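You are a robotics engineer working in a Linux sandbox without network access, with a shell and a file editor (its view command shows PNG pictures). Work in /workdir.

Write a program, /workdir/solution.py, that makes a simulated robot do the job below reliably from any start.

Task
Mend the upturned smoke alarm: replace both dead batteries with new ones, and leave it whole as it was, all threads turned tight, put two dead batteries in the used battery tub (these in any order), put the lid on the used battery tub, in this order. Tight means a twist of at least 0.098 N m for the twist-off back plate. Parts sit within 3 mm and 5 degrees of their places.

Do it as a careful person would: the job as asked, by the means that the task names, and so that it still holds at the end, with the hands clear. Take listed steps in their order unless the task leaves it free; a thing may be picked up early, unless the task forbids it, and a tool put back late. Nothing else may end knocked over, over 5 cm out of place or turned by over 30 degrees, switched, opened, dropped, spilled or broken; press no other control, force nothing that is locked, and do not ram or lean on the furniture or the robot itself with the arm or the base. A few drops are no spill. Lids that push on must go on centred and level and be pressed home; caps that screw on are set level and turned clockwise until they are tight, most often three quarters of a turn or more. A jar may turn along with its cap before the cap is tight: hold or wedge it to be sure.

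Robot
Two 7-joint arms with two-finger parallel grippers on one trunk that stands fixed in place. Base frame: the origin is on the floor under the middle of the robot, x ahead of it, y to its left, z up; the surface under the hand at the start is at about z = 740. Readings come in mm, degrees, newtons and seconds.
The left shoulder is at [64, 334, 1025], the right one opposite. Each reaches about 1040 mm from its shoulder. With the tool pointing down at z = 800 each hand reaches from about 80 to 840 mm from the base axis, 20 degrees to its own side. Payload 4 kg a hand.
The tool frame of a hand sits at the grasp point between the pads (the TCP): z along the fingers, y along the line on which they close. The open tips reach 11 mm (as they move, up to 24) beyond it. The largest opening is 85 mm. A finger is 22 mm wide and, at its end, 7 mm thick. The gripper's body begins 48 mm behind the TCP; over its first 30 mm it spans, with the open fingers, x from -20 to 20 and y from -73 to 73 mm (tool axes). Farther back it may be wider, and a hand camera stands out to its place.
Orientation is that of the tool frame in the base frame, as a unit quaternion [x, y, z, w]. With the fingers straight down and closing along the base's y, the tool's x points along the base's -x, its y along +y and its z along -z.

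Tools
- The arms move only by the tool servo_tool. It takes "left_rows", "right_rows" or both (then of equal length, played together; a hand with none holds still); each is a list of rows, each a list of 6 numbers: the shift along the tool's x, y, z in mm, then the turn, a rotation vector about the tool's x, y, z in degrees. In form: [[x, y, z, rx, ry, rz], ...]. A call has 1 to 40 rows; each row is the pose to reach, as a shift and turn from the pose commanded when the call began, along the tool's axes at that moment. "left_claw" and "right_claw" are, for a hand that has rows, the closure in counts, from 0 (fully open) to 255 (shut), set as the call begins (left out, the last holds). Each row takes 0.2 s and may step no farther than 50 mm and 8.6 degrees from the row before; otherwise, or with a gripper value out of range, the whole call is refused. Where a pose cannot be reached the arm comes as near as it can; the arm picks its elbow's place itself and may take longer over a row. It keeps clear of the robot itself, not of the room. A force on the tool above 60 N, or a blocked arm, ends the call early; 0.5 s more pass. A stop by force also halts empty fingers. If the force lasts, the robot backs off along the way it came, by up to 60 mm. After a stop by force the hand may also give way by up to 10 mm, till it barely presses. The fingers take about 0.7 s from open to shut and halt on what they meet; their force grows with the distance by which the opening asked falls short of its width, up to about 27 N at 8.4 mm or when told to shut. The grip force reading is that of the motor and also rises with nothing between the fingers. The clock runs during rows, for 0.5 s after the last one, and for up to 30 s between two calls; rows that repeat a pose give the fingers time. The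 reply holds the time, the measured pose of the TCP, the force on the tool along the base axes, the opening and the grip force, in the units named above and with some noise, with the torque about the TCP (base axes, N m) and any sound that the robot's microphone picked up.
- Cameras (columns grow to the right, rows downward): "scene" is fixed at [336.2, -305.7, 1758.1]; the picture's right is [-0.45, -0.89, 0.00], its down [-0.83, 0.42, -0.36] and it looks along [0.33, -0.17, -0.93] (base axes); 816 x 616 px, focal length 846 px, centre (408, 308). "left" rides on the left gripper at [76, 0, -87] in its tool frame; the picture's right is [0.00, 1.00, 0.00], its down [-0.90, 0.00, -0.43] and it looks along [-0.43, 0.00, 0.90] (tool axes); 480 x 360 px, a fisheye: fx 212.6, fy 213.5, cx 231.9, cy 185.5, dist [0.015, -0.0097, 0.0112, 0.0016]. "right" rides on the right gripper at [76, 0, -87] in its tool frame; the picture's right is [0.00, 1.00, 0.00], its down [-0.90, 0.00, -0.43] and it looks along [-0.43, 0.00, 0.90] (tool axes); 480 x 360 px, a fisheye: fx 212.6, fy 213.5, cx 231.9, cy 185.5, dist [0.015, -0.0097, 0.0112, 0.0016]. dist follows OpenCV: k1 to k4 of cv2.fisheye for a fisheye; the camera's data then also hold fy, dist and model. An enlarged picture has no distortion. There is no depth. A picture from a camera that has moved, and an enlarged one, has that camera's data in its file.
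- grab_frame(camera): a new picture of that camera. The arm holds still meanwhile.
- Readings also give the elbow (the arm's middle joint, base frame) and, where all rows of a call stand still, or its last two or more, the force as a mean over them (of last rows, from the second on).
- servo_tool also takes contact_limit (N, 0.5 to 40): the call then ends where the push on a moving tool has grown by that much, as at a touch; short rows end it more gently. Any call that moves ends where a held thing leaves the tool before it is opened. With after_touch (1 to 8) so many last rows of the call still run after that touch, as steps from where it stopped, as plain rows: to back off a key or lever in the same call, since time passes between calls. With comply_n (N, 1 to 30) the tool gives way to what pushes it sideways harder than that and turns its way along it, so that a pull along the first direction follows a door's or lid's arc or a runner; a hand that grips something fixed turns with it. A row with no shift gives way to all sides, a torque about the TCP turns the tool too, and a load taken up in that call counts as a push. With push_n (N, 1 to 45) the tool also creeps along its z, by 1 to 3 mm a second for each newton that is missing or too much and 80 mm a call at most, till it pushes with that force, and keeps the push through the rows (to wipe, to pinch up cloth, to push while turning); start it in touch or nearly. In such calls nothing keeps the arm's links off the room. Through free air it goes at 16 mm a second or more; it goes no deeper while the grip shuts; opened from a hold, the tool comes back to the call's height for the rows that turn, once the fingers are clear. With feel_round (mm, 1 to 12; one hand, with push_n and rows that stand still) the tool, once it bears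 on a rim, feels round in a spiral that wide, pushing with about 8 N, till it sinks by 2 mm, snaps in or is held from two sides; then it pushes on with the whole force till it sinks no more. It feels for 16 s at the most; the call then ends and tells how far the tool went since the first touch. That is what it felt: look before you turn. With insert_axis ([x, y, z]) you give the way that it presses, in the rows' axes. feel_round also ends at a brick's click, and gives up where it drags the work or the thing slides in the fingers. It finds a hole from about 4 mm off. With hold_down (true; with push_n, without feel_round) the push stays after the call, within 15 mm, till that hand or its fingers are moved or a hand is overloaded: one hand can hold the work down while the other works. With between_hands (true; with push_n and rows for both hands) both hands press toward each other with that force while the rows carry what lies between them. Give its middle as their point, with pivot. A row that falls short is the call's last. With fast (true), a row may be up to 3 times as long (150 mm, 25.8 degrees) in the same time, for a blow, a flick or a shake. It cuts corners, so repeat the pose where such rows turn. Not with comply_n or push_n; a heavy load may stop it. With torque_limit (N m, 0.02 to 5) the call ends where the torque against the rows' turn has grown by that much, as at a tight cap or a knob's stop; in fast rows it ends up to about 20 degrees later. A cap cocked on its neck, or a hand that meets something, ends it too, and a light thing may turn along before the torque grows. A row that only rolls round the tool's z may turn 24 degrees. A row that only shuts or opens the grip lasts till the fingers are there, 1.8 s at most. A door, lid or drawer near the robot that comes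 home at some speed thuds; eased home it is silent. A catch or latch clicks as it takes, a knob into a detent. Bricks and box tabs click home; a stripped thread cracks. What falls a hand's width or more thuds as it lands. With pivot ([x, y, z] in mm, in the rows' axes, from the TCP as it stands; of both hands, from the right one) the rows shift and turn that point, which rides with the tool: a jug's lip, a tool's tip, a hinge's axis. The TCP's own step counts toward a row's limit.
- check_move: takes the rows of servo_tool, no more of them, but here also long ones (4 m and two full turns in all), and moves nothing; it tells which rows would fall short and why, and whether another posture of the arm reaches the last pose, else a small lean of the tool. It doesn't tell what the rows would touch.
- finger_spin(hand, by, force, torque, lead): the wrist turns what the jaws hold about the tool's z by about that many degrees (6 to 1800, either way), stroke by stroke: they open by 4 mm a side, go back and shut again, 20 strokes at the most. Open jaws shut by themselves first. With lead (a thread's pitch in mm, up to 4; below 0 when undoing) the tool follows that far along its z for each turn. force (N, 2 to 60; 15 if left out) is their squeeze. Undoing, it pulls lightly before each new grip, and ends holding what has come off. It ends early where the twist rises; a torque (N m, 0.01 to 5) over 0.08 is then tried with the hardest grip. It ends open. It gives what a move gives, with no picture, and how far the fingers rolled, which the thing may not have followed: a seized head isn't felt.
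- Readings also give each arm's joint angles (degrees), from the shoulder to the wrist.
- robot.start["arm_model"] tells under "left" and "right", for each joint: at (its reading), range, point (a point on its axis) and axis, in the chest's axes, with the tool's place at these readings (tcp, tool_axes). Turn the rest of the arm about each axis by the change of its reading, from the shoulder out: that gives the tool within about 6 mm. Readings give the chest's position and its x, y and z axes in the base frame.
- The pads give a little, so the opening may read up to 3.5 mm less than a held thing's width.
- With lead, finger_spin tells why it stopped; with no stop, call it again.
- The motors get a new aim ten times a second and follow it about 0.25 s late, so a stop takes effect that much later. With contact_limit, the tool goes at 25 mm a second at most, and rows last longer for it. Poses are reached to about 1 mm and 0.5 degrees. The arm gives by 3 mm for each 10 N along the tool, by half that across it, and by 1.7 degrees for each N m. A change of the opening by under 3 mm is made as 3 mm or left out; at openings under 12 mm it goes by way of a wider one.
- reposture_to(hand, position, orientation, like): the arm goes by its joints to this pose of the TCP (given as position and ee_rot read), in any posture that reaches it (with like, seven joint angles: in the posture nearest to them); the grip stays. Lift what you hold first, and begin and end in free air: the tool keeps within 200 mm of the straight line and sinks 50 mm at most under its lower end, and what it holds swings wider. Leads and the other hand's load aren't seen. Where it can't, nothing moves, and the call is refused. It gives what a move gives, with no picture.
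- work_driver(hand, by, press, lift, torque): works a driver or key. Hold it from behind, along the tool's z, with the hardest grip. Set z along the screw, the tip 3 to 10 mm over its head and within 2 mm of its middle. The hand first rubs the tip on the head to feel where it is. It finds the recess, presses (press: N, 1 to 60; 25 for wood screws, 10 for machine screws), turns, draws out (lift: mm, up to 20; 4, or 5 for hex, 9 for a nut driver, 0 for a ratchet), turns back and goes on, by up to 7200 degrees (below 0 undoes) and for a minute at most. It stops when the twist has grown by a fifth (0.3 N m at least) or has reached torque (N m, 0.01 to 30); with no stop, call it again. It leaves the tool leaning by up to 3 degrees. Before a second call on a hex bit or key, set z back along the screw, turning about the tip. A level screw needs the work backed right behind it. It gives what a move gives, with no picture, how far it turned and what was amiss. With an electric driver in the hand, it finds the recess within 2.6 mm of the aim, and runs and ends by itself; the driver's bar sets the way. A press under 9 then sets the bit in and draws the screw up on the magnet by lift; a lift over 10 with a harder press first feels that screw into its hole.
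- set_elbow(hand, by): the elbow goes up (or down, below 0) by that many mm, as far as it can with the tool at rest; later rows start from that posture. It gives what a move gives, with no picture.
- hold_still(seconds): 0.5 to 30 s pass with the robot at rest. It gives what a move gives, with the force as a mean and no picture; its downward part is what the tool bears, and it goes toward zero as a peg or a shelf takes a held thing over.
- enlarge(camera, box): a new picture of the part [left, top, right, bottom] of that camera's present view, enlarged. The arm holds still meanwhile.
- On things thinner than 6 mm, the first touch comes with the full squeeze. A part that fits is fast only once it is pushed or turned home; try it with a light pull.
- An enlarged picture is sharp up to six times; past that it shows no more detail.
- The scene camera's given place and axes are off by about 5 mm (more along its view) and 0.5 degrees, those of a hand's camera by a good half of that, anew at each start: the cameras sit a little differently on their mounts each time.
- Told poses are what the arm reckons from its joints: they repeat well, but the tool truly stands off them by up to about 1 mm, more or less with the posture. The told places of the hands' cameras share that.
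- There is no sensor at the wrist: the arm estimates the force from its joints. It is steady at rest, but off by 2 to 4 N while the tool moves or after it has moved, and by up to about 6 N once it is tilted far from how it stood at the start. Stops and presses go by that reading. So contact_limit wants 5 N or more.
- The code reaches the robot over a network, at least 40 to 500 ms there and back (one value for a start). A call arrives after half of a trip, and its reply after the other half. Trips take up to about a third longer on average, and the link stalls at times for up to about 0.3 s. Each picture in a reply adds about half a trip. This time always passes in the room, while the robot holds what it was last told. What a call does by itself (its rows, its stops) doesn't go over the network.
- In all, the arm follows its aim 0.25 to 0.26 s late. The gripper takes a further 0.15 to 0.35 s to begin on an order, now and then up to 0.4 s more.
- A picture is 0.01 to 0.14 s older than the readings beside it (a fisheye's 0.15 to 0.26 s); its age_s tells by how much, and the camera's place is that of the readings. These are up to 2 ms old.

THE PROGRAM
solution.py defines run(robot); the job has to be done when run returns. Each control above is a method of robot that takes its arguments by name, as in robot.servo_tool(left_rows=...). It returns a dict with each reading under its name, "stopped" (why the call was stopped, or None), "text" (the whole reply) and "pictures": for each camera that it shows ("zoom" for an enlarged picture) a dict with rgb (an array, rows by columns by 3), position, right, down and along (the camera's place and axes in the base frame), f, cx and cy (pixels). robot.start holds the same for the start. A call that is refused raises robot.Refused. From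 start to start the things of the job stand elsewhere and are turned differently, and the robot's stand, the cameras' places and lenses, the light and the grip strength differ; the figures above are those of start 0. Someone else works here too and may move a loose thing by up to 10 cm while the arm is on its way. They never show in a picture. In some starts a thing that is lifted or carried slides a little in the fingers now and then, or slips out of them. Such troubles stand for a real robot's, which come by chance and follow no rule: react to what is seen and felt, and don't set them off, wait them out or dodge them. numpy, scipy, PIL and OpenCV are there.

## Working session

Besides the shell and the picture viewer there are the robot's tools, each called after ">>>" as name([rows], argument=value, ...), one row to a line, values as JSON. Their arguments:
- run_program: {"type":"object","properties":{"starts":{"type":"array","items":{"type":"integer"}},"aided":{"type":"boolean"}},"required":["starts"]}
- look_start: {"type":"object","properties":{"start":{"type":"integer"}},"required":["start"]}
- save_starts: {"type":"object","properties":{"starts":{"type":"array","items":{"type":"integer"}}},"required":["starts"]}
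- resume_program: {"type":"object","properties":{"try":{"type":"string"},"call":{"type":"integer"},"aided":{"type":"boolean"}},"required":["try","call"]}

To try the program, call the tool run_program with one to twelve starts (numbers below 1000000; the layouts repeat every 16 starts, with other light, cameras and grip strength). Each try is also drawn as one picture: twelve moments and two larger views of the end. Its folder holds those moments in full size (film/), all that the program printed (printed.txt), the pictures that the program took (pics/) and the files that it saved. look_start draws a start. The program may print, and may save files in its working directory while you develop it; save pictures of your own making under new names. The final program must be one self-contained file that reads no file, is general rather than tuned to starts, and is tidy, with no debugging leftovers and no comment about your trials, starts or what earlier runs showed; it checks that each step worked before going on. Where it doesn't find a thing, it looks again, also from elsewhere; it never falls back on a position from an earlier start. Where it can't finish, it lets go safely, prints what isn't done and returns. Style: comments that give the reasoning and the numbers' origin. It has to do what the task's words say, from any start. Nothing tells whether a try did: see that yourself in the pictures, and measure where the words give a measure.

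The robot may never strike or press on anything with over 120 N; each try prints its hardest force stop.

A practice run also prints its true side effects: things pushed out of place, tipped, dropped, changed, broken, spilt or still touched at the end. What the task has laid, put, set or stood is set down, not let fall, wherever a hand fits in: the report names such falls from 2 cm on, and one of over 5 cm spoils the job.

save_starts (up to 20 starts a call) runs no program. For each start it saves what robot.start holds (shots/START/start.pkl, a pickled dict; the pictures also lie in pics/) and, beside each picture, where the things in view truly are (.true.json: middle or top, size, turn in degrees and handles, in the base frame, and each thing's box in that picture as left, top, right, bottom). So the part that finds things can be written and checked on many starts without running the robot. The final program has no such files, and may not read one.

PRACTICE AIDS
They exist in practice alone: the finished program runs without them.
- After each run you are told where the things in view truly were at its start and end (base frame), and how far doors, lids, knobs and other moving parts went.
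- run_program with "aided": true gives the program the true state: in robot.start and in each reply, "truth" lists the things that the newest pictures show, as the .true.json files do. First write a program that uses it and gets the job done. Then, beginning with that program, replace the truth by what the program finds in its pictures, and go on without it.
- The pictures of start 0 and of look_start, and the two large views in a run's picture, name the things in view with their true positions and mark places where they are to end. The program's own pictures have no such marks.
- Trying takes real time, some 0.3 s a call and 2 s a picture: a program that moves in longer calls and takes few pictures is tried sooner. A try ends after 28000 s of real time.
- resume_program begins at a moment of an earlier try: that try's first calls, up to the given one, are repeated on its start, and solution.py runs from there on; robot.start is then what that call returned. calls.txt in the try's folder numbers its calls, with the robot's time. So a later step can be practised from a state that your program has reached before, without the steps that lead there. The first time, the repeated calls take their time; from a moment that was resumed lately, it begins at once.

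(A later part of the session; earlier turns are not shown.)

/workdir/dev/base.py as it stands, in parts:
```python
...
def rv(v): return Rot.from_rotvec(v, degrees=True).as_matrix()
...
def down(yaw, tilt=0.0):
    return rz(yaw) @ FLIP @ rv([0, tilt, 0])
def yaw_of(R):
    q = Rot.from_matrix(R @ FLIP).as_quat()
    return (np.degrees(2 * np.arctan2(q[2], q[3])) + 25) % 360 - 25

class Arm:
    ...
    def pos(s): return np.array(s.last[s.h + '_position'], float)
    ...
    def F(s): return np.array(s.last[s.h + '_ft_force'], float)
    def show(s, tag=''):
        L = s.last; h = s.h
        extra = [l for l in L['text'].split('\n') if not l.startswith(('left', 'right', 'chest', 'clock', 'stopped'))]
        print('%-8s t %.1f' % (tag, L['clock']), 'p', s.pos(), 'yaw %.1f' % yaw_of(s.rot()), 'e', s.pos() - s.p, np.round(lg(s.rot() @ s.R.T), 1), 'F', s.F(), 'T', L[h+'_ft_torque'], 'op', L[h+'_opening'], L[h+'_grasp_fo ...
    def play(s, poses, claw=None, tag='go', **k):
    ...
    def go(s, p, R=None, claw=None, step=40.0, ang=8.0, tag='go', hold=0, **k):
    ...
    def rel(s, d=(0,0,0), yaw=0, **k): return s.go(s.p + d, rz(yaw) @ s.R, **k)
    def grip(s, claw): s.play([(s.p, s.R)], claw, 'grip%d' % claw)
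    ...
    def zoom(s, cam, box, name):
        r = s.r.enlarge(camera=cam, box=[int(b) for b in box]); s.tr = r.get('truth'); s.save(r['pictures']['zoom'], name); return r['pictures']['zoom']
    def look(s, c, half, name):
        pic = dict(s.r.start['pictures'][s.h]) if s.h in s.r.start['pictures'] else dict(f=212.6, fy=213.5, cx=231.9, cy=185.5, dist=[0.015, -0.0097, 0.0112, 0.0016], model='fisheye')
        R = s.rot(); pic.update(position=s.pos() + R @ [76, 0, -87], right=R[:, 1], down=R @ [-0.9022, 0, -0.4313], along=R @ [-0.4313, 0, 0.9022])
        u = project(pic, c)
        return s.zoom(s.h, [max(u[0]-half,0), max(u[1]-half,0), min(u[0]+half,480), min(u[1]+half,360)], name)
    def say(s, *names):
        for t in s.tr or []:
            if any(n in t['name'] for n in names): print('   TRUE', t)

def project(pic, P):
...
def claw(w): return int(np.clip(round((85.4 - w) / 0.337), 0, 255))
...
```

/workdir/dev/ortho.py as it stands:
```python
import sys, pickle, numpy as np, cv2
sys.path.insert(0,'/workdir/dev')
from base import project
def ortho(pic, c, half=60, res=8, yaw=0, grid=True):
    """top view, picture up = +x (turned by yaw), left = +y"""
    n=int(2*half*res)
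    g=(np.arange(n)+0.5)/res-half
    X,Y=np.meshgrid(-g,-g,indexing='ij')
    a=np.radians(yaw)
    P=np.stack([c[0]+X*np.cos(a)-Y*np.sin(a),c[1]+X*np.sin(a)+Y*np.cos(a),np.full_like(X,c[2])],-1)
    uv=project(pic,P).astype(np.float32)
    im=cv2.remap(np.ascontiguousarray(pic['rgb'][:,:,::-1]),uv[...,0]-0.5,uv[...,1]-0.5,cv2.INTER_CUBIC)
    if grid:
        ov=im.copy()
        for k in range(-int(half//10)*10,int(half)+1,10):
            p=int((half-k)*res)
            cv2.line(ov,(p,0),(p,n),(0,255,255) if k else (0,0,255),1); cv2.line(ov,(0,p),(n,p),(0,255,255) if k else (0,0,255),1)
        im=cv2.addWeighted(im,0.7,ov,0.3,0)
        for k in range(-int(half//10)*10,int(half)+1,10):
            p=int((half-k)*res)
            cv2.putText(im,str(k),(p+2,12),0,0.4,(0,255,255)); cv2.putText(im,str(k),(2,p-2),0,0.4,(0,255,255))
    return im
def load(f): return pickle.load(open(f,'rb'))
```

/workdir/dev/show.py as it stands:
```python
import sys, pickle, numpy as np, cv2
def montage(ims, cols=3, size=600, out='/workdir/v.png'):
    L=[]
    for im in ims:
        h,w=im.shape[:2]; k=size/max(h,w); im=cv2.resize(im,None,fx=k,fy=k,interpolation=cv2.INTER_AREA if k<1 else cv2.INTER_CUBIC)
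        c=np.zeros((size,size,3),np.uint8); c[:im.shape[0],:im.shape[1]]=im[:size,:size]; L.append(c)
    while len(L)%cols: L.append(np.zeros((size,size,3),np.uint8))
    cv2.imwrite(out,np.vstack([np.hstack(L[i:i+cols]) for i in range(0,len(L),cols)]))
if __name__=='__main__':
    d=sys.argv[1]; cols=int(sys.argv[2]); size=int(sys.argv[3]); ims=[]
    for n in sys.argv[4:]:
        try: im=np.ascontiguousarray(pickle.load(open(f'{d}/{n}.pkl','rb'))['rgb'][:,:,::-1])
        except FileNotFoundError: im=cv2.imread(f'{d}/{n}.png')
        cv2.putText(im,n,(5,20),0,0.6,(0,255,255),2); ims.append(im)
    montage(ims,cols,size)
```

```bash
cd /workdir; cut -c1-190 runs/004_start0/printed.txt | sed -n 1,45p; python3 dev/show.py runs/004_start0 4 450 pre0 dead0 tub0 tubafter0 pre1 tub1 tubafter1 empty90 tray fresh freshheld freshover
```

```text
go       t 3.0 p [ 699.7 -420.2  855.1] yaw 90.0 e [-0.3 -0.2  0.1] [-0.1  0.1  0. ] F [-0.2 -0.2 -0.5] T [-0.02, -0.02, 0.09] op 62.4 0.1  
go       t 4.2 p [ 699.6 -419.9  813.2] yaw 89.8 e [-0.4  0.1 -0.8] [ 0.1  0.1 -0.2] F [-0.8 -0.4  0.7] T [0.17, 0.0, -0.11] op 62.4 0.0  
grip255  t 6.0 p [ 699.9 -420.   814.2] yaw 89.8 e [-0.1  0.   0.2] [ 0.   0.  -0.2] F [-0.9 -0.7  0.4] T [0.11, -0.01, -0.05] op 54.0 26.6  
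go       t 8.4 p [ 700.  -421.   814.3] yaw 124.8 e [ 0.  -1.   0.3] [-0.1 -0.1 -0.2] F [-0.4 -0.8  0.4] T [0.07, -0.02, -0.01] op 54.0 26.5  
go       t 9.4 p [ 699.8 -420.7  820.1] yaw 124.7 e [-0.2 -0.7  0.1] [-0.1 -0.1 -0.3] F [-0.9 -0.1  0.2] T [-0.07, -0.21, 0.02] op 54.0 26.4  
go       t 10.2 p [ 700.  -420.1  860. ] yaw 124.7 e [ 0.  -0.1  0. ] [-0.1 -0.1 -0.3] F [ 0.6  1.  -1.7] T [-0.29, 0.26, -0.01] op 54.0 26.8  
go       t 11.9 p [ 559.9 -419.8  860.3] yaw 89.8 e [-0.1  0.2  0.3] [ 0.1 -0.1 -0.2] F [ 0.1 -1.1 -2.3] T [0.17, 0.13, 0.07] op 54.0 26.5  
go       t 13.1 p [ 560.  -420.4  775.3] yaw 89.8 e [ 0.  -0.4  0.3] [ 0.2 -0.  -0.2] F [ 0.9  0.2 -0.5] T [-0.18, 0.21, 0.04] op 54.0 26.7  
go       t 13.7 p [ 559.9 -420.4  773.1] yaw 89.8 e [-0.1 -0.4  0. ] [ 0.1 -0.1 -0.2] F [ 0.5 -0.2 -0.7] T [-0.15, 0.04, -0.01] op 30.4 2.2 STOP stopped in row 1 (right hand): the held thing
grip46   t 15.5 p [ 559.8 -420.4  773.1] yaw 89.8 e [-0.2 -0.4  0. ] [ 0.2 -0.  -0.2] F [ 0.3 -0.2 -0.7] T [-0.14, 0.03, -0.02] op 69.6 0.2  
go       t 16.8 p [ 559.7 -420.2  860.5] yaw 89.8 e [-0.3 -0.2  0.5] [ 0.1 -0.1 -0.2] F [-0.8  0.2 -1.1] T [-0.09, 0.07, -0.21] op 69.6 0.0  
go       t 18.2 p [ 685.8 -421.2  849.7] yaw 89.8 e [ 0.3 -1.2 -0.3] [ 0.   0.3 -0.2] F [-1.  -0.6 -1. ] T [-0.12, -0.14, 0.03] op 22.8 0.1  
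go       t 19.1 p [ 685.  -420.8  822.2] yaw 89.8 e [-0.5 -0.8  0.2] [ 0.   0.2 -0.2] F [ 0.6 -0.7  0.7] T [0.1, 0.29, -0.09] op 22.8 0.0  
go       t 21.2 p [ 685.8 -420.8  808.4] yaw 89.8 e [ 0.3 -0.8  0. ] [ 0.   0.2 -0.2] F [-0.5  0.1  1.6] T [0.0, 0.13, 0.11] op 22.8 0.1 STOP stopped in row 6 (right hand): the force on the 
go       t 22.0 p [ 685.3 -420.6  809.9] yaw 89.8 e [-0.2 -0.6 -0.5] [ 0.   0.2 -0.2] F [-0.6  0.1  0.8] T [0.02, 0.16, -0.05] op 22.8 0.1  
grip255  t 23.2 p [ 686.7 -420.9  813.7] yaw 89.8 e [ 1.2 -0.9  3.3] [-0.  -0.2 -0.2] F [-0.9  0.1  4.6] T [-0.05, -0.02, -0.07] op 0.0 17.1  
pull     t 24.0 p [ 686.4 -420.9  813.8] yaw 89.8 e [ 0.9 -0.9  1.4] [ 0.   0.  -0.2] F [-0.9 -0.5  3.3] T [0.0, -0.11, -0.07] op 0.0 17.3  
pull     t 25.0 p [ 685.2 -420.5  813.8] yaw 89.8 e [-0.3 -0.5  0. ] [ 0.1  0.1 -0.2] F [-1.3  0.3  0.7] T [0.09, -0.16, -0.09] op 0.0 21.9 STOP stopped in row 1 (right hand): the held thing
pull     t 25.8 p [ 685.2 -420.8  815.9] yaw 89.8 e [-0.3 -0.8  0.1] [ 0.1  0.1 -0.2] F [-1.8  0.1  0.4] T [-0.13, -0.28, -0.1] op 0.0 21.3  
pull     t 26.6 p [ 685.4 -420.5  818.1] yaw 89.8 e [-0.1 -0.5  0.3] [ 0.1  0.1 -0.2] F [-1.9  0.1 -0.3] T [-0.12, -0.25, -0.04] op 0.0 22.3  
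pull     t 27.4 p [ 685.6 -420.5  820.2] yaw 89.8 e [ 0.1 -0.5  0.4] [ 0.1  0.1 -0.2] F [-1.4 -0.2 -0.1] T [0.02, -0.16, 0.09] op 0.0 21.3  
pull     t 28.2 p [ 685.4 -420.4  822.4] yaw 89.8 e [-0.1 -0.4  0.6] [ 0.1  0.1 -0.2] F [-1.5 -0.7 -0.3] T [-0.09, -0.04, -0.1] op 0.0 21.7  
go       t 29.1 p [ 684.8 -420.7  859.7] yaw 89.8 e [-0.7 -0.7 -0.3] [ 0.1  0.1 -0.2] F [-1.4  0.1 -1.4] T [0.12, -0.08, 0.06] op 0.0 22.5  
   TRUE {'name': 'dead battery', 'centre': [686.0, -421.0, 783.0], 'size': [50.0, 14.0, 14.0], 'yaw': -90.0, 'tilt': 3, 'foot_top_z': [776.0, 790.0]}
   TRUE {'name': 'dead battery', 'centre': [715.0, -421.0, 783.0], 'size': [50.0, 14.0, 14.0], 'yaw': -90.0, 'tilt': 0, 'foot_top_z': [776.0, 790.0]}
go       t 30.9 p [ 686.7 -233.5  860.7] yaw 91.6 e [ 0.7 -0.5  0.7] [-0.2 -0.  -0.4] F [-0.8 -0.4 -1.4] T [-0.07, 0.0, -0.01] op 0.0 21.7  
go       t 31.9 p [ 686.5 -233.5  810.5] yaw 91.6 e [ 0.5 -0.5  0.5] [ 0.1  0.1 -0.4] F [-0.3  0.3 -0.4] T [-0.14, 0.03, -0.05] op 0.0 21.0  
go       t 35.4 p [ 685.7 -233.3  767.7] yaw 91.6 e [-0.3 -0.3  0. ] [ 0.   0.  -0.4] F [0.1 0.5 0.3] T [-0.14, 0.16, 0.01] op 0.0 16.8 STOP stopped in row 13 (right hand): the force on the 
grip197  t 36.6 p [ 686.2 -233.6  768.5] yaw 91.6 e [ 0.2 -0.6  0.8] [ 0.   0.  -0.4] F [-0.3  0.   1.6] T [-0.14, 0.19, 0.12] op 18.0 0.1  
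go       t 38.0 p [ 686.6 -233.3  819.8] yaw 91.6 e [ 0.6 -0.3 -0.2] [ 0.   0.  -0.4] F [-1.5  0.1 -1.4] T [-0.05, -0.28, -0.02] op 18.0 0.1  
go       t 38.8 p [ 686.4 -233.8  858.6] yaw 91.6 e [ 0.4 -0.8 -1.4] [-0.1  0.1 -0.4] F [ 0.4  1.  -2.6] T [-0.11, 0.08, 0.3] op 18.0 0.1  
   TRUE {'name': 'dead battery', 'centre': [715.0, -421.0, 783.0], 'size': [50.0, 14.0, 14.0], 'yaw': -90.0, 'tilt': 0, 'foot_top_z': [776.0, 790.0]}
   TRUE {'name': 'used battery tub', 'top': [687.0, -233.0, 836.0], 'size': [82.0, 44.0], 'yaw': 91.0}
   TRUE {'name': 'used battery tub', 'centre': [687.0, -233.0, 850.0], 'size': [90.0, 52.0, 36.0], 'yaw': 91.0, 'tilt': 0, 'foot_top_z': [832.0, 868.0]}
   TRUE {'name': 'green tub lid', 'centre': [786.0, -217.0, 745.0], 'size': [96.0, 58.0, 11.0], 'yaw': -89.0, 'tilt': 0, 'foot_top_z': [740.0, 751.0]}
go       t 40.8 p [ 713.6 -421.2  848.8] yaw 91.6 e [-0.9 -1.2 -1.2] [ 0.2  0.  -0.4] F [-1.3 -0.6 -0.2] T [-0.01, -0.04, 0.2] op 18.4 0.1  
go       t 41.6 p [ 713.8 -420.5  823.1] yaw 91.6 e [-0.7 -0.5  1.1] [ 0.   0.  -0.4] F [-1.1  0.7  0.9] T [0.06, 0.02, 0.12] op 18.4 0.0  
go       t 43.0 p [ 713.7 -420.6  823. ] yaw 91.6 e [-0.8 -0.6  0. ] [ 0.1  0.1 -0.4] F [-1.8  0.8  0.7] T [-0.03, -0.06, 0.07] op 18.4 0.0 STOP stopped in row 3 (right hand): the force on t
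go       t 43.8 p [ 713.8 -420.6  824.6] yaw 91.6 e [-0.7 -0.6 -0.4] [ 0.   0.  -0.4] F [-0.9  0.9 -1.2] T [-0.05, -0.03, 0.1] op 18.4 0.1  
grip255  t 45.4 p [ 713.9 -420.6  824.7] yaw 91.6 e [-0.6 -0.6 -0.3] [ 0.   0.  -0.4] F [-0.7  1.  -0.9] T [-0.07, -0.01, 0.11] op 0.0 21.5  
pull     t 46.2 p [ 713.7 -420.8  826.8] yaw 91.6 e [-0.8 -0.8 -0.2] [ 0.  -0.2 -0.4] F [-0.8  0.4 -0.7] T [0.06, -0.09, 0.09] op 0.0 22.3  
pull     t 47.0 p [ 713.7 -420.7  828.4] yaw 91.6 e [-0.8 -0.7 -0.6] [ 0.   0.  -0.4] F [-0.9  0.  -0.4] T [0.14, 0.01, 0.07] op 0.0 21.7  
pull     t 47.9 p [ 713.9 -420.7  831. ] yaw 91.6 e [-0.6 -0.7  0. ] [ 0.   0.  -0.4] F [-0.4  0.  -0.9] T [-0.03, -0.01, -0.02] op 0.0 21.6  
pull     t 48.7 p [ 713.6 -420.6  833. ] yaw 91.6 e [-0.9 -0.6  0. ] [ 0.   0.  -0.4] F [-0.3 -0.6 -1.4] T [0.02, 0.08, -0.03] op 0.0 21.9  
pull     t 49.5 p [ 713.5 -420.5  834.3] yaw 91.6 e [-1.  -0.5 -0.7] [ 0.   0.  -0.4] F [-0.6 -0.5 -1.5] T [-0.06, 0.06, 0.01] op 0.0 21.6  
```

View /workdir/v.png

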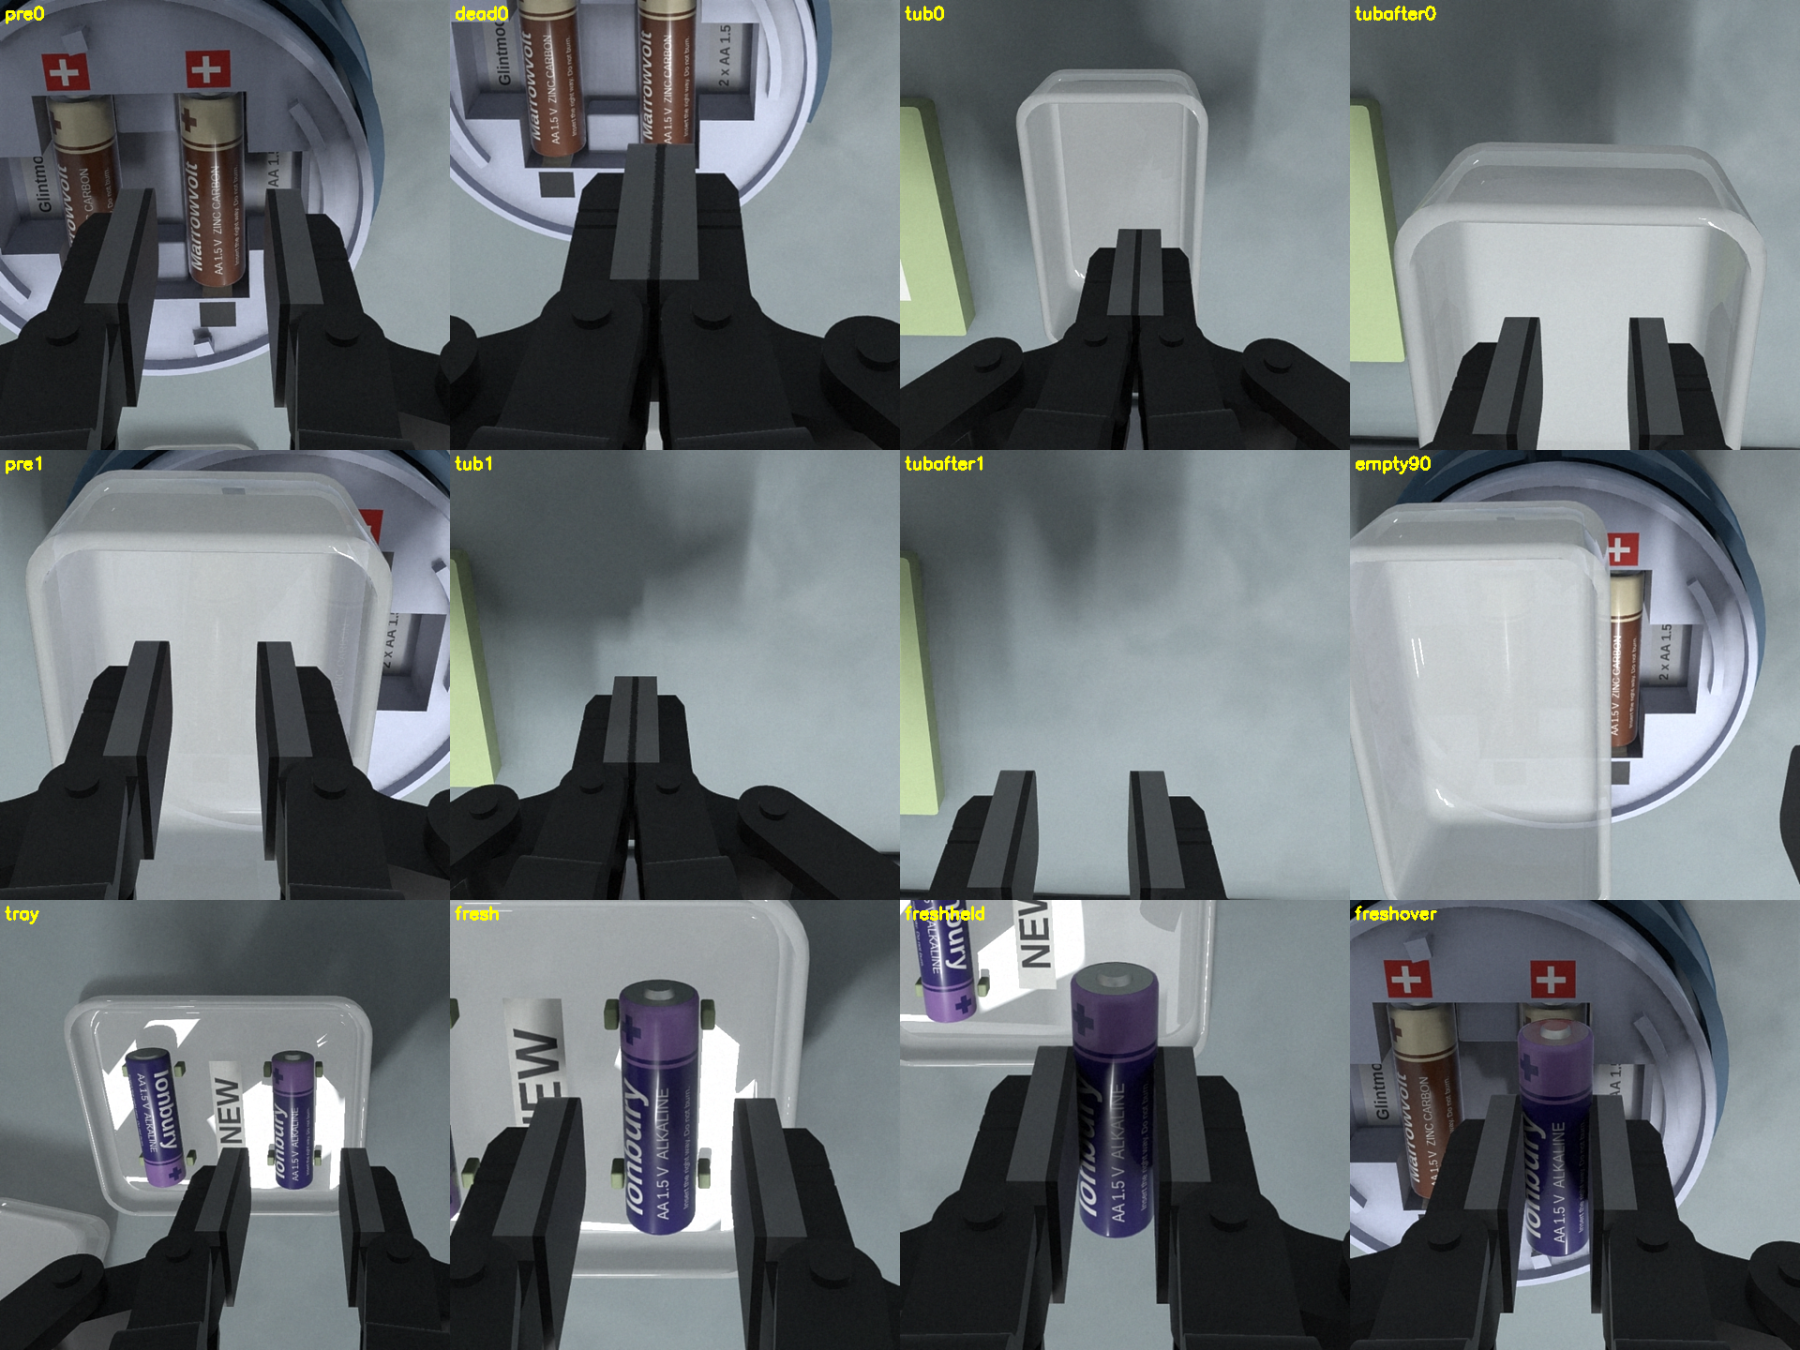

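```bash
cd /workdir; grep -n "held thing" runs/004_start0/printed.txt | cut -c1-50; cat dev/base.py > solution.py; cat >> solution.py <<'EOF'

def run(robot):
    a = Arm(robot)
    sc = robot.start['pictures']['scene']
    p = np.array([620, -330, 980.])
    v = p + [0,0,-10] - sc['position']; v /= np.linalg.norm(v)
    x = v; z = np.array([0,0,-1.]); z = z - (z @ x) * x; z /= np.linalg.norm(z)
    R = np.c_[x, np.cross(z, x), z]
    print(yaw_of(R))
    a.go(p, R)
    for w in (0, 14, 20, 56, 85):
        a.grip(claw(w) if w else 255)
        u = project(sc, p)
        h = 55 if w < 30 else 85
        a.zoom('scene', [u[0]-h*4/3, u[1]-h, u[0]+h*4/3, u[1]+h], 'f%d' % w)
        a.look(a.p + a.R[:, 2] * 10, 60 if w < 30 else 110, 'h%d' % w)
    a.grip(claw(56))
    y = -x; R = np.c_[np.cross(y, z), y, z]
    print(yaw_of(R))
    a.go(p, R)
    a.zoom('scene', [u[0]-h*4/3, u[1]-h, u[0]+h*4/3, u[1]+h], 'side')
    h=200
    a.zoom('scene', [max(0,u[0]-h*4/3), max(0,u[1]-h*1.5), u[0]+h*4/3, u[1]+h*0.5], 'side2')
EOF
```

```text
9:go       t 13.7 p [ 559.9 -420.4  773.1] yaw 89.
18:pull     t 25.0 p [ 685.2 -420.5  813.8] yaw 89
```

>>> run_program(starts=[6])

```text
start 6: the program ran to its end; ended at 24 s after 20 calls; force stops 0; side effects: none; picture: runs/005_start6/film.png
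truly, at the start (base frame, mm): fresh battery middle [736.0, -563.0, 751.0], turned -85.0 degrees; fresh battery middle [784.0, -559.0, 751.0], turned 95.0 degrees; twist-off back plate middle [700.0, -420.0, 795.0], turned -90.0 degrees; dead battery middle [714.0, -421.0, 783.0], turned -90.0 degrees; used battery tub top [618.0, -231.0, 744.0], turned 24.0 degrees; used battery tub middle [618.0, -231.0, 758.0], turned 24.0 degrees; upturned smoke alarm middle [700.0, -420.0, 771.0], turned -90.0 degrees; small clear tray middle [760.0, -561.0, 746.0], turned -85.0 degrees; white terminal plug middle [596.0, 11.0, 756.0], turned -90.0 degrees; orange terminal plug middle [596.0, -41.0, 756.0], turned -90.0 degrees; blue terminal plug middle [596.0, 63.0, 756.0], turned -90.0 degrees; yellow terminal plug middle [596.0, -93.0, 756.0], turned -90.0 degrees; grey relay middle [654.0, 11.0, 758.0], turned -90.0 degrees; red fuse carrier middle [654.0, -41.0, 756.0], turned -90.0 degrees; green tub lid middle [759.0, -300.0, 745.0], turned -109.0 degrees; grey relay middle [654.0, 63.0, 758.0], turned -90.0 degrees
truly, at the end (base frame, mm): fresh battery middle [736.0, -563.0, 751.0], turned -85.0 degrees; fresh battery middle [784.0, -559.0, 751.0], turned 95.0 degrees; twist-off back plate middle [700.0, -420.0, 795.0], turned -90.0 degrees; dead battery middle [714.0, -421.0, 783.0], turned -90.0 degrees; used battery tub top [618.0, -231.0, 744.0], turned 24.0 degrees; used battery tub middle [618.0, -231.0, 758.0], turned 24.0 degrees; upturned smoke alarm middle [700.0, -420.0, 771.0], turned -90.0 degrees; green tub lid middle [759.0, -300.0, 745.0], turned -109.0 degrees; yellow terminal plug middle [596.0, -93.0, 756.0], turned -90.0 degrees; red fuse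 carrier middle [654.0, -93.0, 756.0], turned -90.0 degrees; wing nut middle [712.0, -93.0, 755.0], turned -90.0 degrees; small clear tray middle [760.0, -561.0, 746.0], turned -85.0 degrees; battery leaflet middle [952.0, -385.0, 873.0], turned -83.0 degrees; orange terminal plug middle [596.0, -41.0, 756.0], turned -90.0 degrees; red fuse carrier middle [654.0, -41.0, 756.0], turned -90.0 degrees; brass thumb nut middle [712.0, -41.0, 753.0], turned -90.0 degrees
112.26647833637341
go       t 4.3 p [ 620.  -330.1  980.6] yaw 112.0 e [ 0.  -0.1  0.6] [-0.   0.2 -0.2] F [ 0.1 -0.1  0.1] T [0.0, -0.01, 0.03] op 85.3 0.1  
grip255  t 6.3 p [ 620.3 -330.4  979.5] yaw 112.1 e [ 0.3 -0.4 -0.5] [ 0.   0.2 -0.1] F [0.9 0.4 0. ] T [-0.07, 0.16, 0.1] op 0.0 27.7  
grip212  t 8.8 p [ 620.3 -330.4  979.5] yaw 112.1 e [ 0.3 -0.4 -0.5] [ 0.   0.2 -0.1] F [ 0.8  0.4 -0.1] T [-0.07, 0.15, 0.09] op 13.9 0.0  
grip194  t 11.1 p [ 620.3 -330.5  979.5] yaw 112.1 e [ 0.3 -0.5 -0.5] [ 0.   0.2 -0.1] F [0.8 0.4 0. ] T [-0.08, 0.15, 0.09] op 20.1 0.0  
grip87   t 13.7 p [ 620.3 -330.5  979.5] yaw 112.1 e [ 0.3 -0.5 -0.5] [ 0.   0.2 -0.1] F [ 0.9  0.5 -0.2] T [-0.07, 0.17, 0.11] op 56.1 0.1  
grip1    t 16.3 p [ 620.3 -330.5  979.5] yaw 112.1 e [ 0.3 -0.5 -0.5] [ 0.   0.2 -0.1] F [0.8 0.6 0. ] T [-0.11, 0.15, 0.11] op 84.7 0.0  
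grip87   t 18.6 p [ 620.3 -330.4  979.5] yaw 112.1 e [ 0.3 -0.4 -0.5] [ 0.   0.2 -0.1] F [ 0.9  0.4 -0.1] T [-0.07, 0.16, 0.1] op 56.1 0.0  
22.26647833637341
go       t 22.7 p [ 620.3 -330.   979.8] yaw 22.2 e [ 0.3  0.  -0.2] [ 0.2 -0.  -0. ] F [ 3.2 -0.1  0.5] T [0.0, 0.39, 0.47] op 56.1 0.1
```

```bash
cd /workdir; cat > dev/f.py <<'EOF'
import sys; sys.path.insert(0,'dev')
from ortho import *
from show import montage
def plane(pic, ax, half, res, z0):
    n=int(2*half*res); g=(np.arange(n)+0.5)/res-half
    Z,Y=np.meshgrid(g+z0,g,indexing='ij')
    P=pic['tcp']+Y[...,None]*pic['R'][:,ax]+Z[...,None]*pic['R'][:,2]
    uv=project(pic,P).astype(np.float32)
    im=cv2.remap(np.ascontiguousarray(pic['rgb'][:,:,::-1]),uv[...,0]-.5,uv[...,1]-.5,cv2.INTER_CUBIC)
    im=(255*(im/255.)**0.55).astype(np.uint8); ov=im.copy()
    for k in range(-200,200,10):
        p=int((k+half)*res); q=int((k-z0+half)*res)
        cv2.line(ov,(p,0),(p,n),(0,255,255),1); cv2.line(ov,(0,q),(n,q),(0,255,255),1)
    im=cv2.addWeighted(im,.75,ov,.25,0)
    for k in range(-200,200,10):
        p=int((k+half)*res); q=int((k-z0+half)*res)
        cv2.putText(im,str(k),(p+2,12),0,.4,(0,0,255)); cv2.putText(im,str(k),(2,q-2),0,.4,(0,0,255))
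    return im
d='runs/005_start6/'
montage([plane(load(d+'f14.pkl'),1,45,10,-5),plane(load(d+'f56.pkl'),1,75,6,-15),plane(load(d+'side.pkl'),0,45,10,-5),plane(load(d+'side2.pkl'),0,150,3,-100)],2,800)
EOF
python3 dev/f.py
```

```text
(no output)
```

View /workdir/v.png

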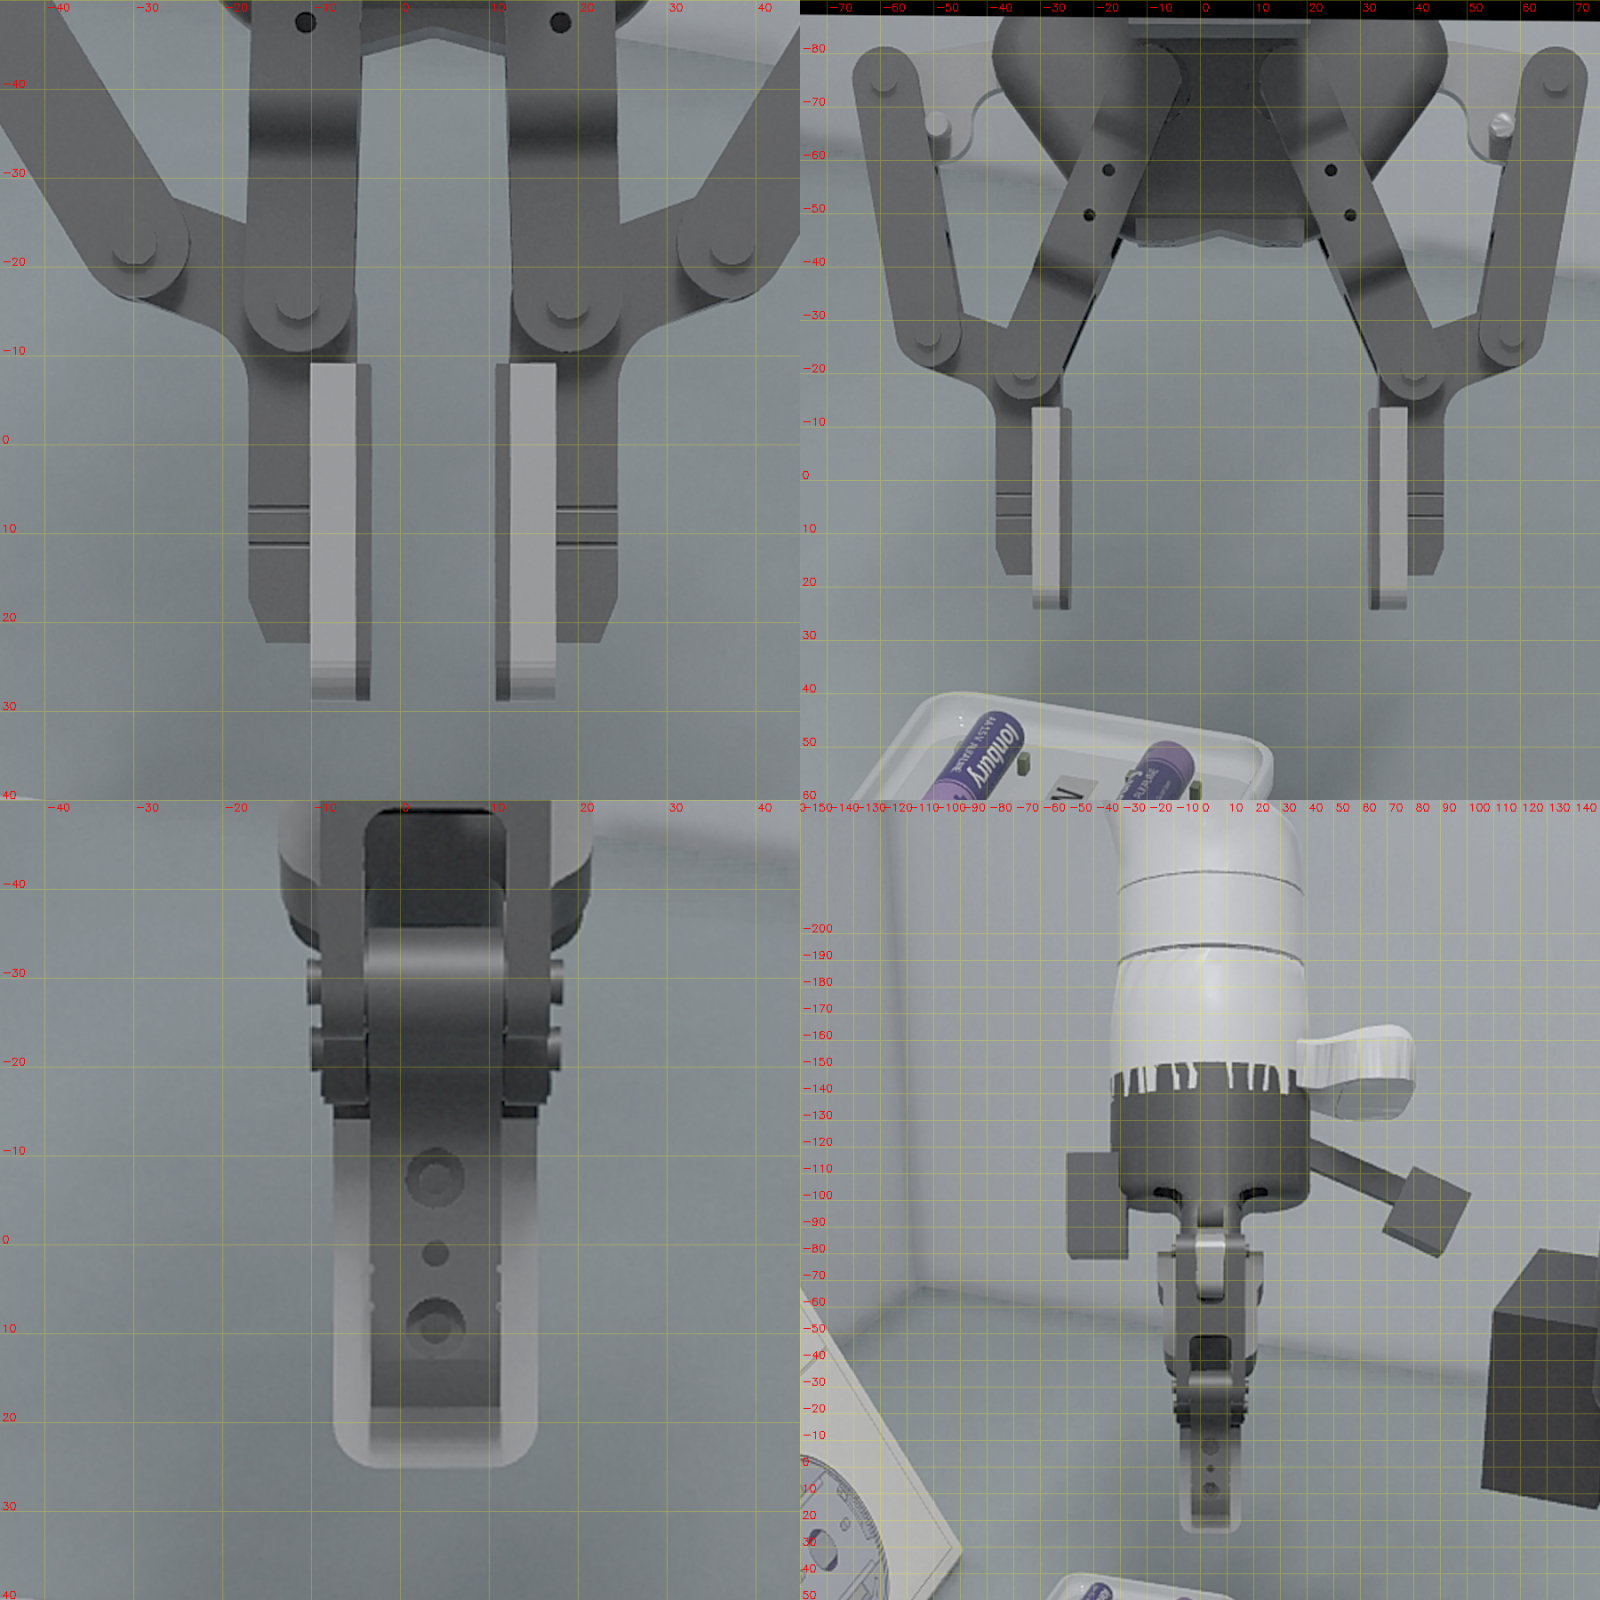

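```bash
cd /workdir; sed -i "s/L\['stopped'\]\[:70\]/L['stopped'][17:150]/" dev/base.py; cat dev/base.py > solution.py; cat >> solution.py <<'EOF'

def run(robot):
    a = Arm(robot)
    c = np.array([700, -420, 795.])
    a.go(c + [0, 0, 60], down(90), claw=claw(62))
    a.go([700, -420, 814], step=15)
    a.grip(255)
    a.rel(yaw=35, ang=4)
    a.rel([0,0,6], step=3)
    a.rel([0,0,40])
    a.go([560,-420,860], down(90))
    a.go([560,-420,775])
    a.go([560,-420,750],contact_limit=6, step=4)
    a.grip(claw(70))
    a.go([560,-420,860])
    for k, x in enumerate((685.5, 714.5)):
        R = rv([0, 5 if k == 0 else -5, 0]) @ down(90); z = R[:, 2]
        b = np.array([x, -420.3, 783.])
        at = lambda d: b - z * (24.5 - d)
        a.go(at(-40), R, claw=claw(17.5))
        a.go(at(-12))
        a.go(at(6), contact_limit=6, step=3)
        print('   depth', (a.pos() - at(0)) @ z)
        a.grip(255)
        for i in range(6): a.rel([0,0,1.5], tag='pull')
        a.go([x,-420,860], down(90))
        a.look(a.p - [0,0,20], 60, 'dead%d' % k); a.say('dead')
        if a.last['right_opening'] < 10: return
        t = np.array([693, -233, 860])
        a.go(t, down(92))
        a.go(t - [0,0,50])
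        a.look([693,-233,760], 90, 'tub%d' % k)
        a.go(t - [0,0,105], contact_limit=6, step=4)
        a.grip(claw(15.5))
        a.look([693,-233,760], 90, 'tubin%d' % k); a.say('dead', 'tub')
        a.go(t - [0,0,40], step=15)
        a.go(t)
        a.look([693,-233,760], 70, 'tubafter%d' % k); a.say('dead', 'tub')
    a.go([700,-420,850], down(90), claw=0)
    a.look([700,-420,790], 70, 'empty90')
    a.go([700,-420,850], down(270))
    a.look([700,-420,790], 70, 'empty270')
    a.go([700,-420,850], down(180))
    a.look([700,-420,790], 70, 'empty180')
    a.go([664,-638,850], down(127), claw=claw(26))
    a.go([664,-638,785])
    a.go([664,-638,751+24.5-3.5], step=5)
    a.grip(255)
    a.go([664,-638,850])
    a.look(a.p - [0,0,20], 60, 'freshheld'); a.say('fresh')
    a.go([685.5,-420.5,850], down(90))
    a.go([685.5,-420.5,822])
    a.look([685.5,-420,790], 70, 'freshover'); a.say('fresh')
    for i in range(22):
        a.rel([0,0,-1.5], tag='in')
        if a.F()[2] > 22: break
    a.look([685.5,-420,790], 70, 'freshin'); a.say('fresh')
    a.go(a.pos())
    a.grip(claw(16.5))
    a.rel([0,0,20], step=10)
    a.go([700,-420,850], claw=claw(22))
    a.look([700,-420,790], 70, 'one'); a.say('fresh')
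EOF
```

```text
(no output)
```

>>> run_program(starts=[0], aided=true)

```text
start 0: the program ran to its end; ended at 49 s after 44 calls; force stops 0; side effects: sv alarm was pushed out of place; picture: runs/006_start0/film.png
truly, at the start (base frame, mm): fresh battery middle [664.0, -638.0, 751.0], turned -53.0 degrees; fresh battery middle [702.0, -610.0, 751.0], turned 127.0 degrees; twist-off back plate middle [700.0, -420.0, 795.0], turned -90.0 degrees; dead battery middle [715.0, -421.0, 783.0], turned -90.0 degrees; used battery tub top [693.0, -233.0, 744.0], turned 92.0 degrees; used battery tub middle [693.0, -233.0, 758.0], turned 92.0 degrees; small clear tray middle [683.0, -624.0, 746.0], turned -53.0 degrees; upturned smoke alarm middle [700.0, -420.0, 771.0], turned -90.0 degrees; white terminal plug middle [596.0, 11.0, 756.0], turned -90.0 degrees; orange terminal plug middle [596.0, -41.0, 756.0], turned -90.0 degrees; blue terminal plug middle [596.0, 63.0, 756.0], turned -90.0 degrees; yellow terminal plug middle [596.0, -93.0, 756.0], turned -90.0 degrees; grey relay middle [654.0, 11.0, 758.0], turned -90.0 degrees; red fuse carrier middle [654.0, -41.0, 756.0], turned -90.0 degrees; grey relay middle [654.0, 63.0, 758.0], turned -90.0 degrees; red fuse carrier middle [654.0, -93.0, 756.0], turned -90.0 degrees
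truly, at the end (base frame, mm): fresh battery middle [664.0, -638.0, 751.0], turned -53.0 degrees; fresh battery middle [702.0, -610.0, 751.0], turned 127.0 degrees; twist-off back plate middle [560.0, -420.0, 744.0], turned -90.0 degrees; dead battery middle [675.0, -233.0, 797.0], turned -119.0 degrees; dead battery middle [698.0, -250.0, 806.0], turned -121.0 degrees; used battery tub middle [694.0, -233.0, 758.0], turned 92.0 degrees; upturned smoke alarm middle [691.0, -241.0, 791.0], turned -121.0 degrees; battery leaflet middle [949.0, -440.0, 873.0], turned -85.0 degrees; small clear tray middle [683.0, -624.0, 746.0], turned -53.0 degrees; green tub lid middle [786.0, -217.0, 745.0], turned -89.0 degrees; wing nut middle [712.0, -93.0, 755.0], turned -90.0 degrees; red fuse carrier middle [654.0, -93.0, 756.0], turned -90.0 degrees; yellow terminal plug middle [596.0, -93.0, 756.0], turned -90.0 degrees; white terminal plug middle [596.0, 11.0, 756.0], turned -90.0 degrees; orange terminal plug middle [596.0, -41.0, 756.0], turned -90.0 degrees; blue terminal plug middle [596.0, 63.0, 756.0], turned -90.0 degrees
2, -0.28, -0.17] op 15.6 0.0  
   TRUE {'name': 'dead battery', 'centre': [675.0, -233.0, 797.0], 'size': [50.0, 14.0, 14.0], 'yaw': -119.0, 'tilt': 20, 'foot_top_z': [784.0, 811.0]}
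   TRUE {'name': 'dead battery', 'centre': [698.0, -250.0, 806.0], 'size': [50.0, 14.0, 14.0], 'yaw': -121.0, 'tilt': 23, 'foot_top_z': [792.0, 820.0]}
   TRUE {'name': 'used battery tub', 'top': [694.0, -233.0, 744.0], 'size': [82.0, 44.0], 'yaw': 92.0}
   TRUE {'name': 'used battery tub', 'centre': [694.0, -233.0, 758.0], 'size': [90.0, 52.0, 36.0], 'yaw': 92.0, 'tilt': 0, 'foot_top_z': [740.0, 776.0]}
   TRUE {'name': 'green tub lid', 'centre': [786.0, -217.0, 745.0], 'size': [96.0, 58.0, 11.0], 'yaw': -89.0, 'tilt': 0, 'foot_top_z': [740.0, 751.0]}
go       t 38.5 p [ 711.  -419.5  845.4] yaw 90.1 e [ 2.12  0.8  -1.85] [ 0.2 -1.2  0.1] F [ 0.5 -0.2 -0.6] T [0.12, 0.16, 0.04] op 18.8 0.0  
go       t 39.3 p [ 714.2 -420.1  819.4] yaw 90.0 e [2.88 0.2  0.04] [-0.  -1.3  0. ] F [-1.3  0.9 -0.3] T [-0.14, -0.19, -0.11] op 18.8 0.1  
go       t 41.9 p [ 716.7 -420.1  801.8] yaw 90.0 e [3.81 0.2  0.37] [-0.2 -1.3 -0. ] F [-1.2  0.  -0.1] T [-0.2, -0.16, 0.06] op 18.8 0.0  
   depth 5.963282309920141
grip255  t 43.3 p [ 716.7 -420.1  801.5] yaw 90.0 e [3.81 0.2  0.07] [-0.  -1.3  0. ] F [-1.2  0.2 -0.2] T [-0.22, -0.17, 0.05] op 0.0 22.0  
pull     t 44.1 p [ 716.6 -420.2  802.9] yaw 90.0 e [ 3.71  0.1  -0.03] [-0.2 -1.3 -0. ] F [-0.9  0.8 -0.4] T [-0.22, -0.15, -0.02] op 0.0 22.1  
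pull     t 45.0 p [ 716.5 -420.   804.2] yaw 90.0 e [ 3.61  0.3  -0.23] [-0.2 -1.3 -0. ] F [-0.9  0.9 -0.8] T [-0.26, -0.05, -0.06] op 0.0 22.0  
pull     t 45.8 p [ 716.4 -420.1  805.4] yaw 90.0 e [ 3.51  0.2  -0.53] [-0.  -1.3  0. ] F [-0.8  0.9 -0.8] T [-0.2, -0.09, -0.01] op 0.0 22.0  
pull     t 46.6 p [ 716.  -420.1  808.1] yaw 90.0 e [3.11 0.2  0.67] [-0.2 -1.3 -0. ] F [-0.6  1.  -0.9] T [-0.22, -0.01, -0.12] op 0.0 21.6  
pull     t 47.4 p [ 715.9 -420.1  808.8] yaw 90.0 e [ 3.01  0.2  -0.13] [-0.  -1.3  0. ] F [-0.6  1.1 -0.6] T [-0.34, -0.06, -0.21] op 0.0 22.2  
pull     t 48.2 p [ 716.1 -420.   810. ] yaw 90.0 e [ 3.21  0.3  -0.43] [-0.  -1.3  0. ] F [-0.6  1.2 -0.7] T [-0.34, 0.01, -0.1] op 0.0 21.9  
go       t 49.3 p [ 716.6 -419.5  860.2] yaw 89.8 e [2.1 0.5 0.2] [ 0.1 -1.4 -0.2] F [-0.6 -0.8  0.1] T [-0.04, -0.11, -0.21] op 0.0 22.1  
   TRUE {'name': 'dead battery', 'centre': [698.0, -250.0, 806.0], 'size': [50.0, 14.0, 14.0], 'yaw': -121.0, 'tilt': 23, 'foot_top_z': [792.0, 820.0]}
```

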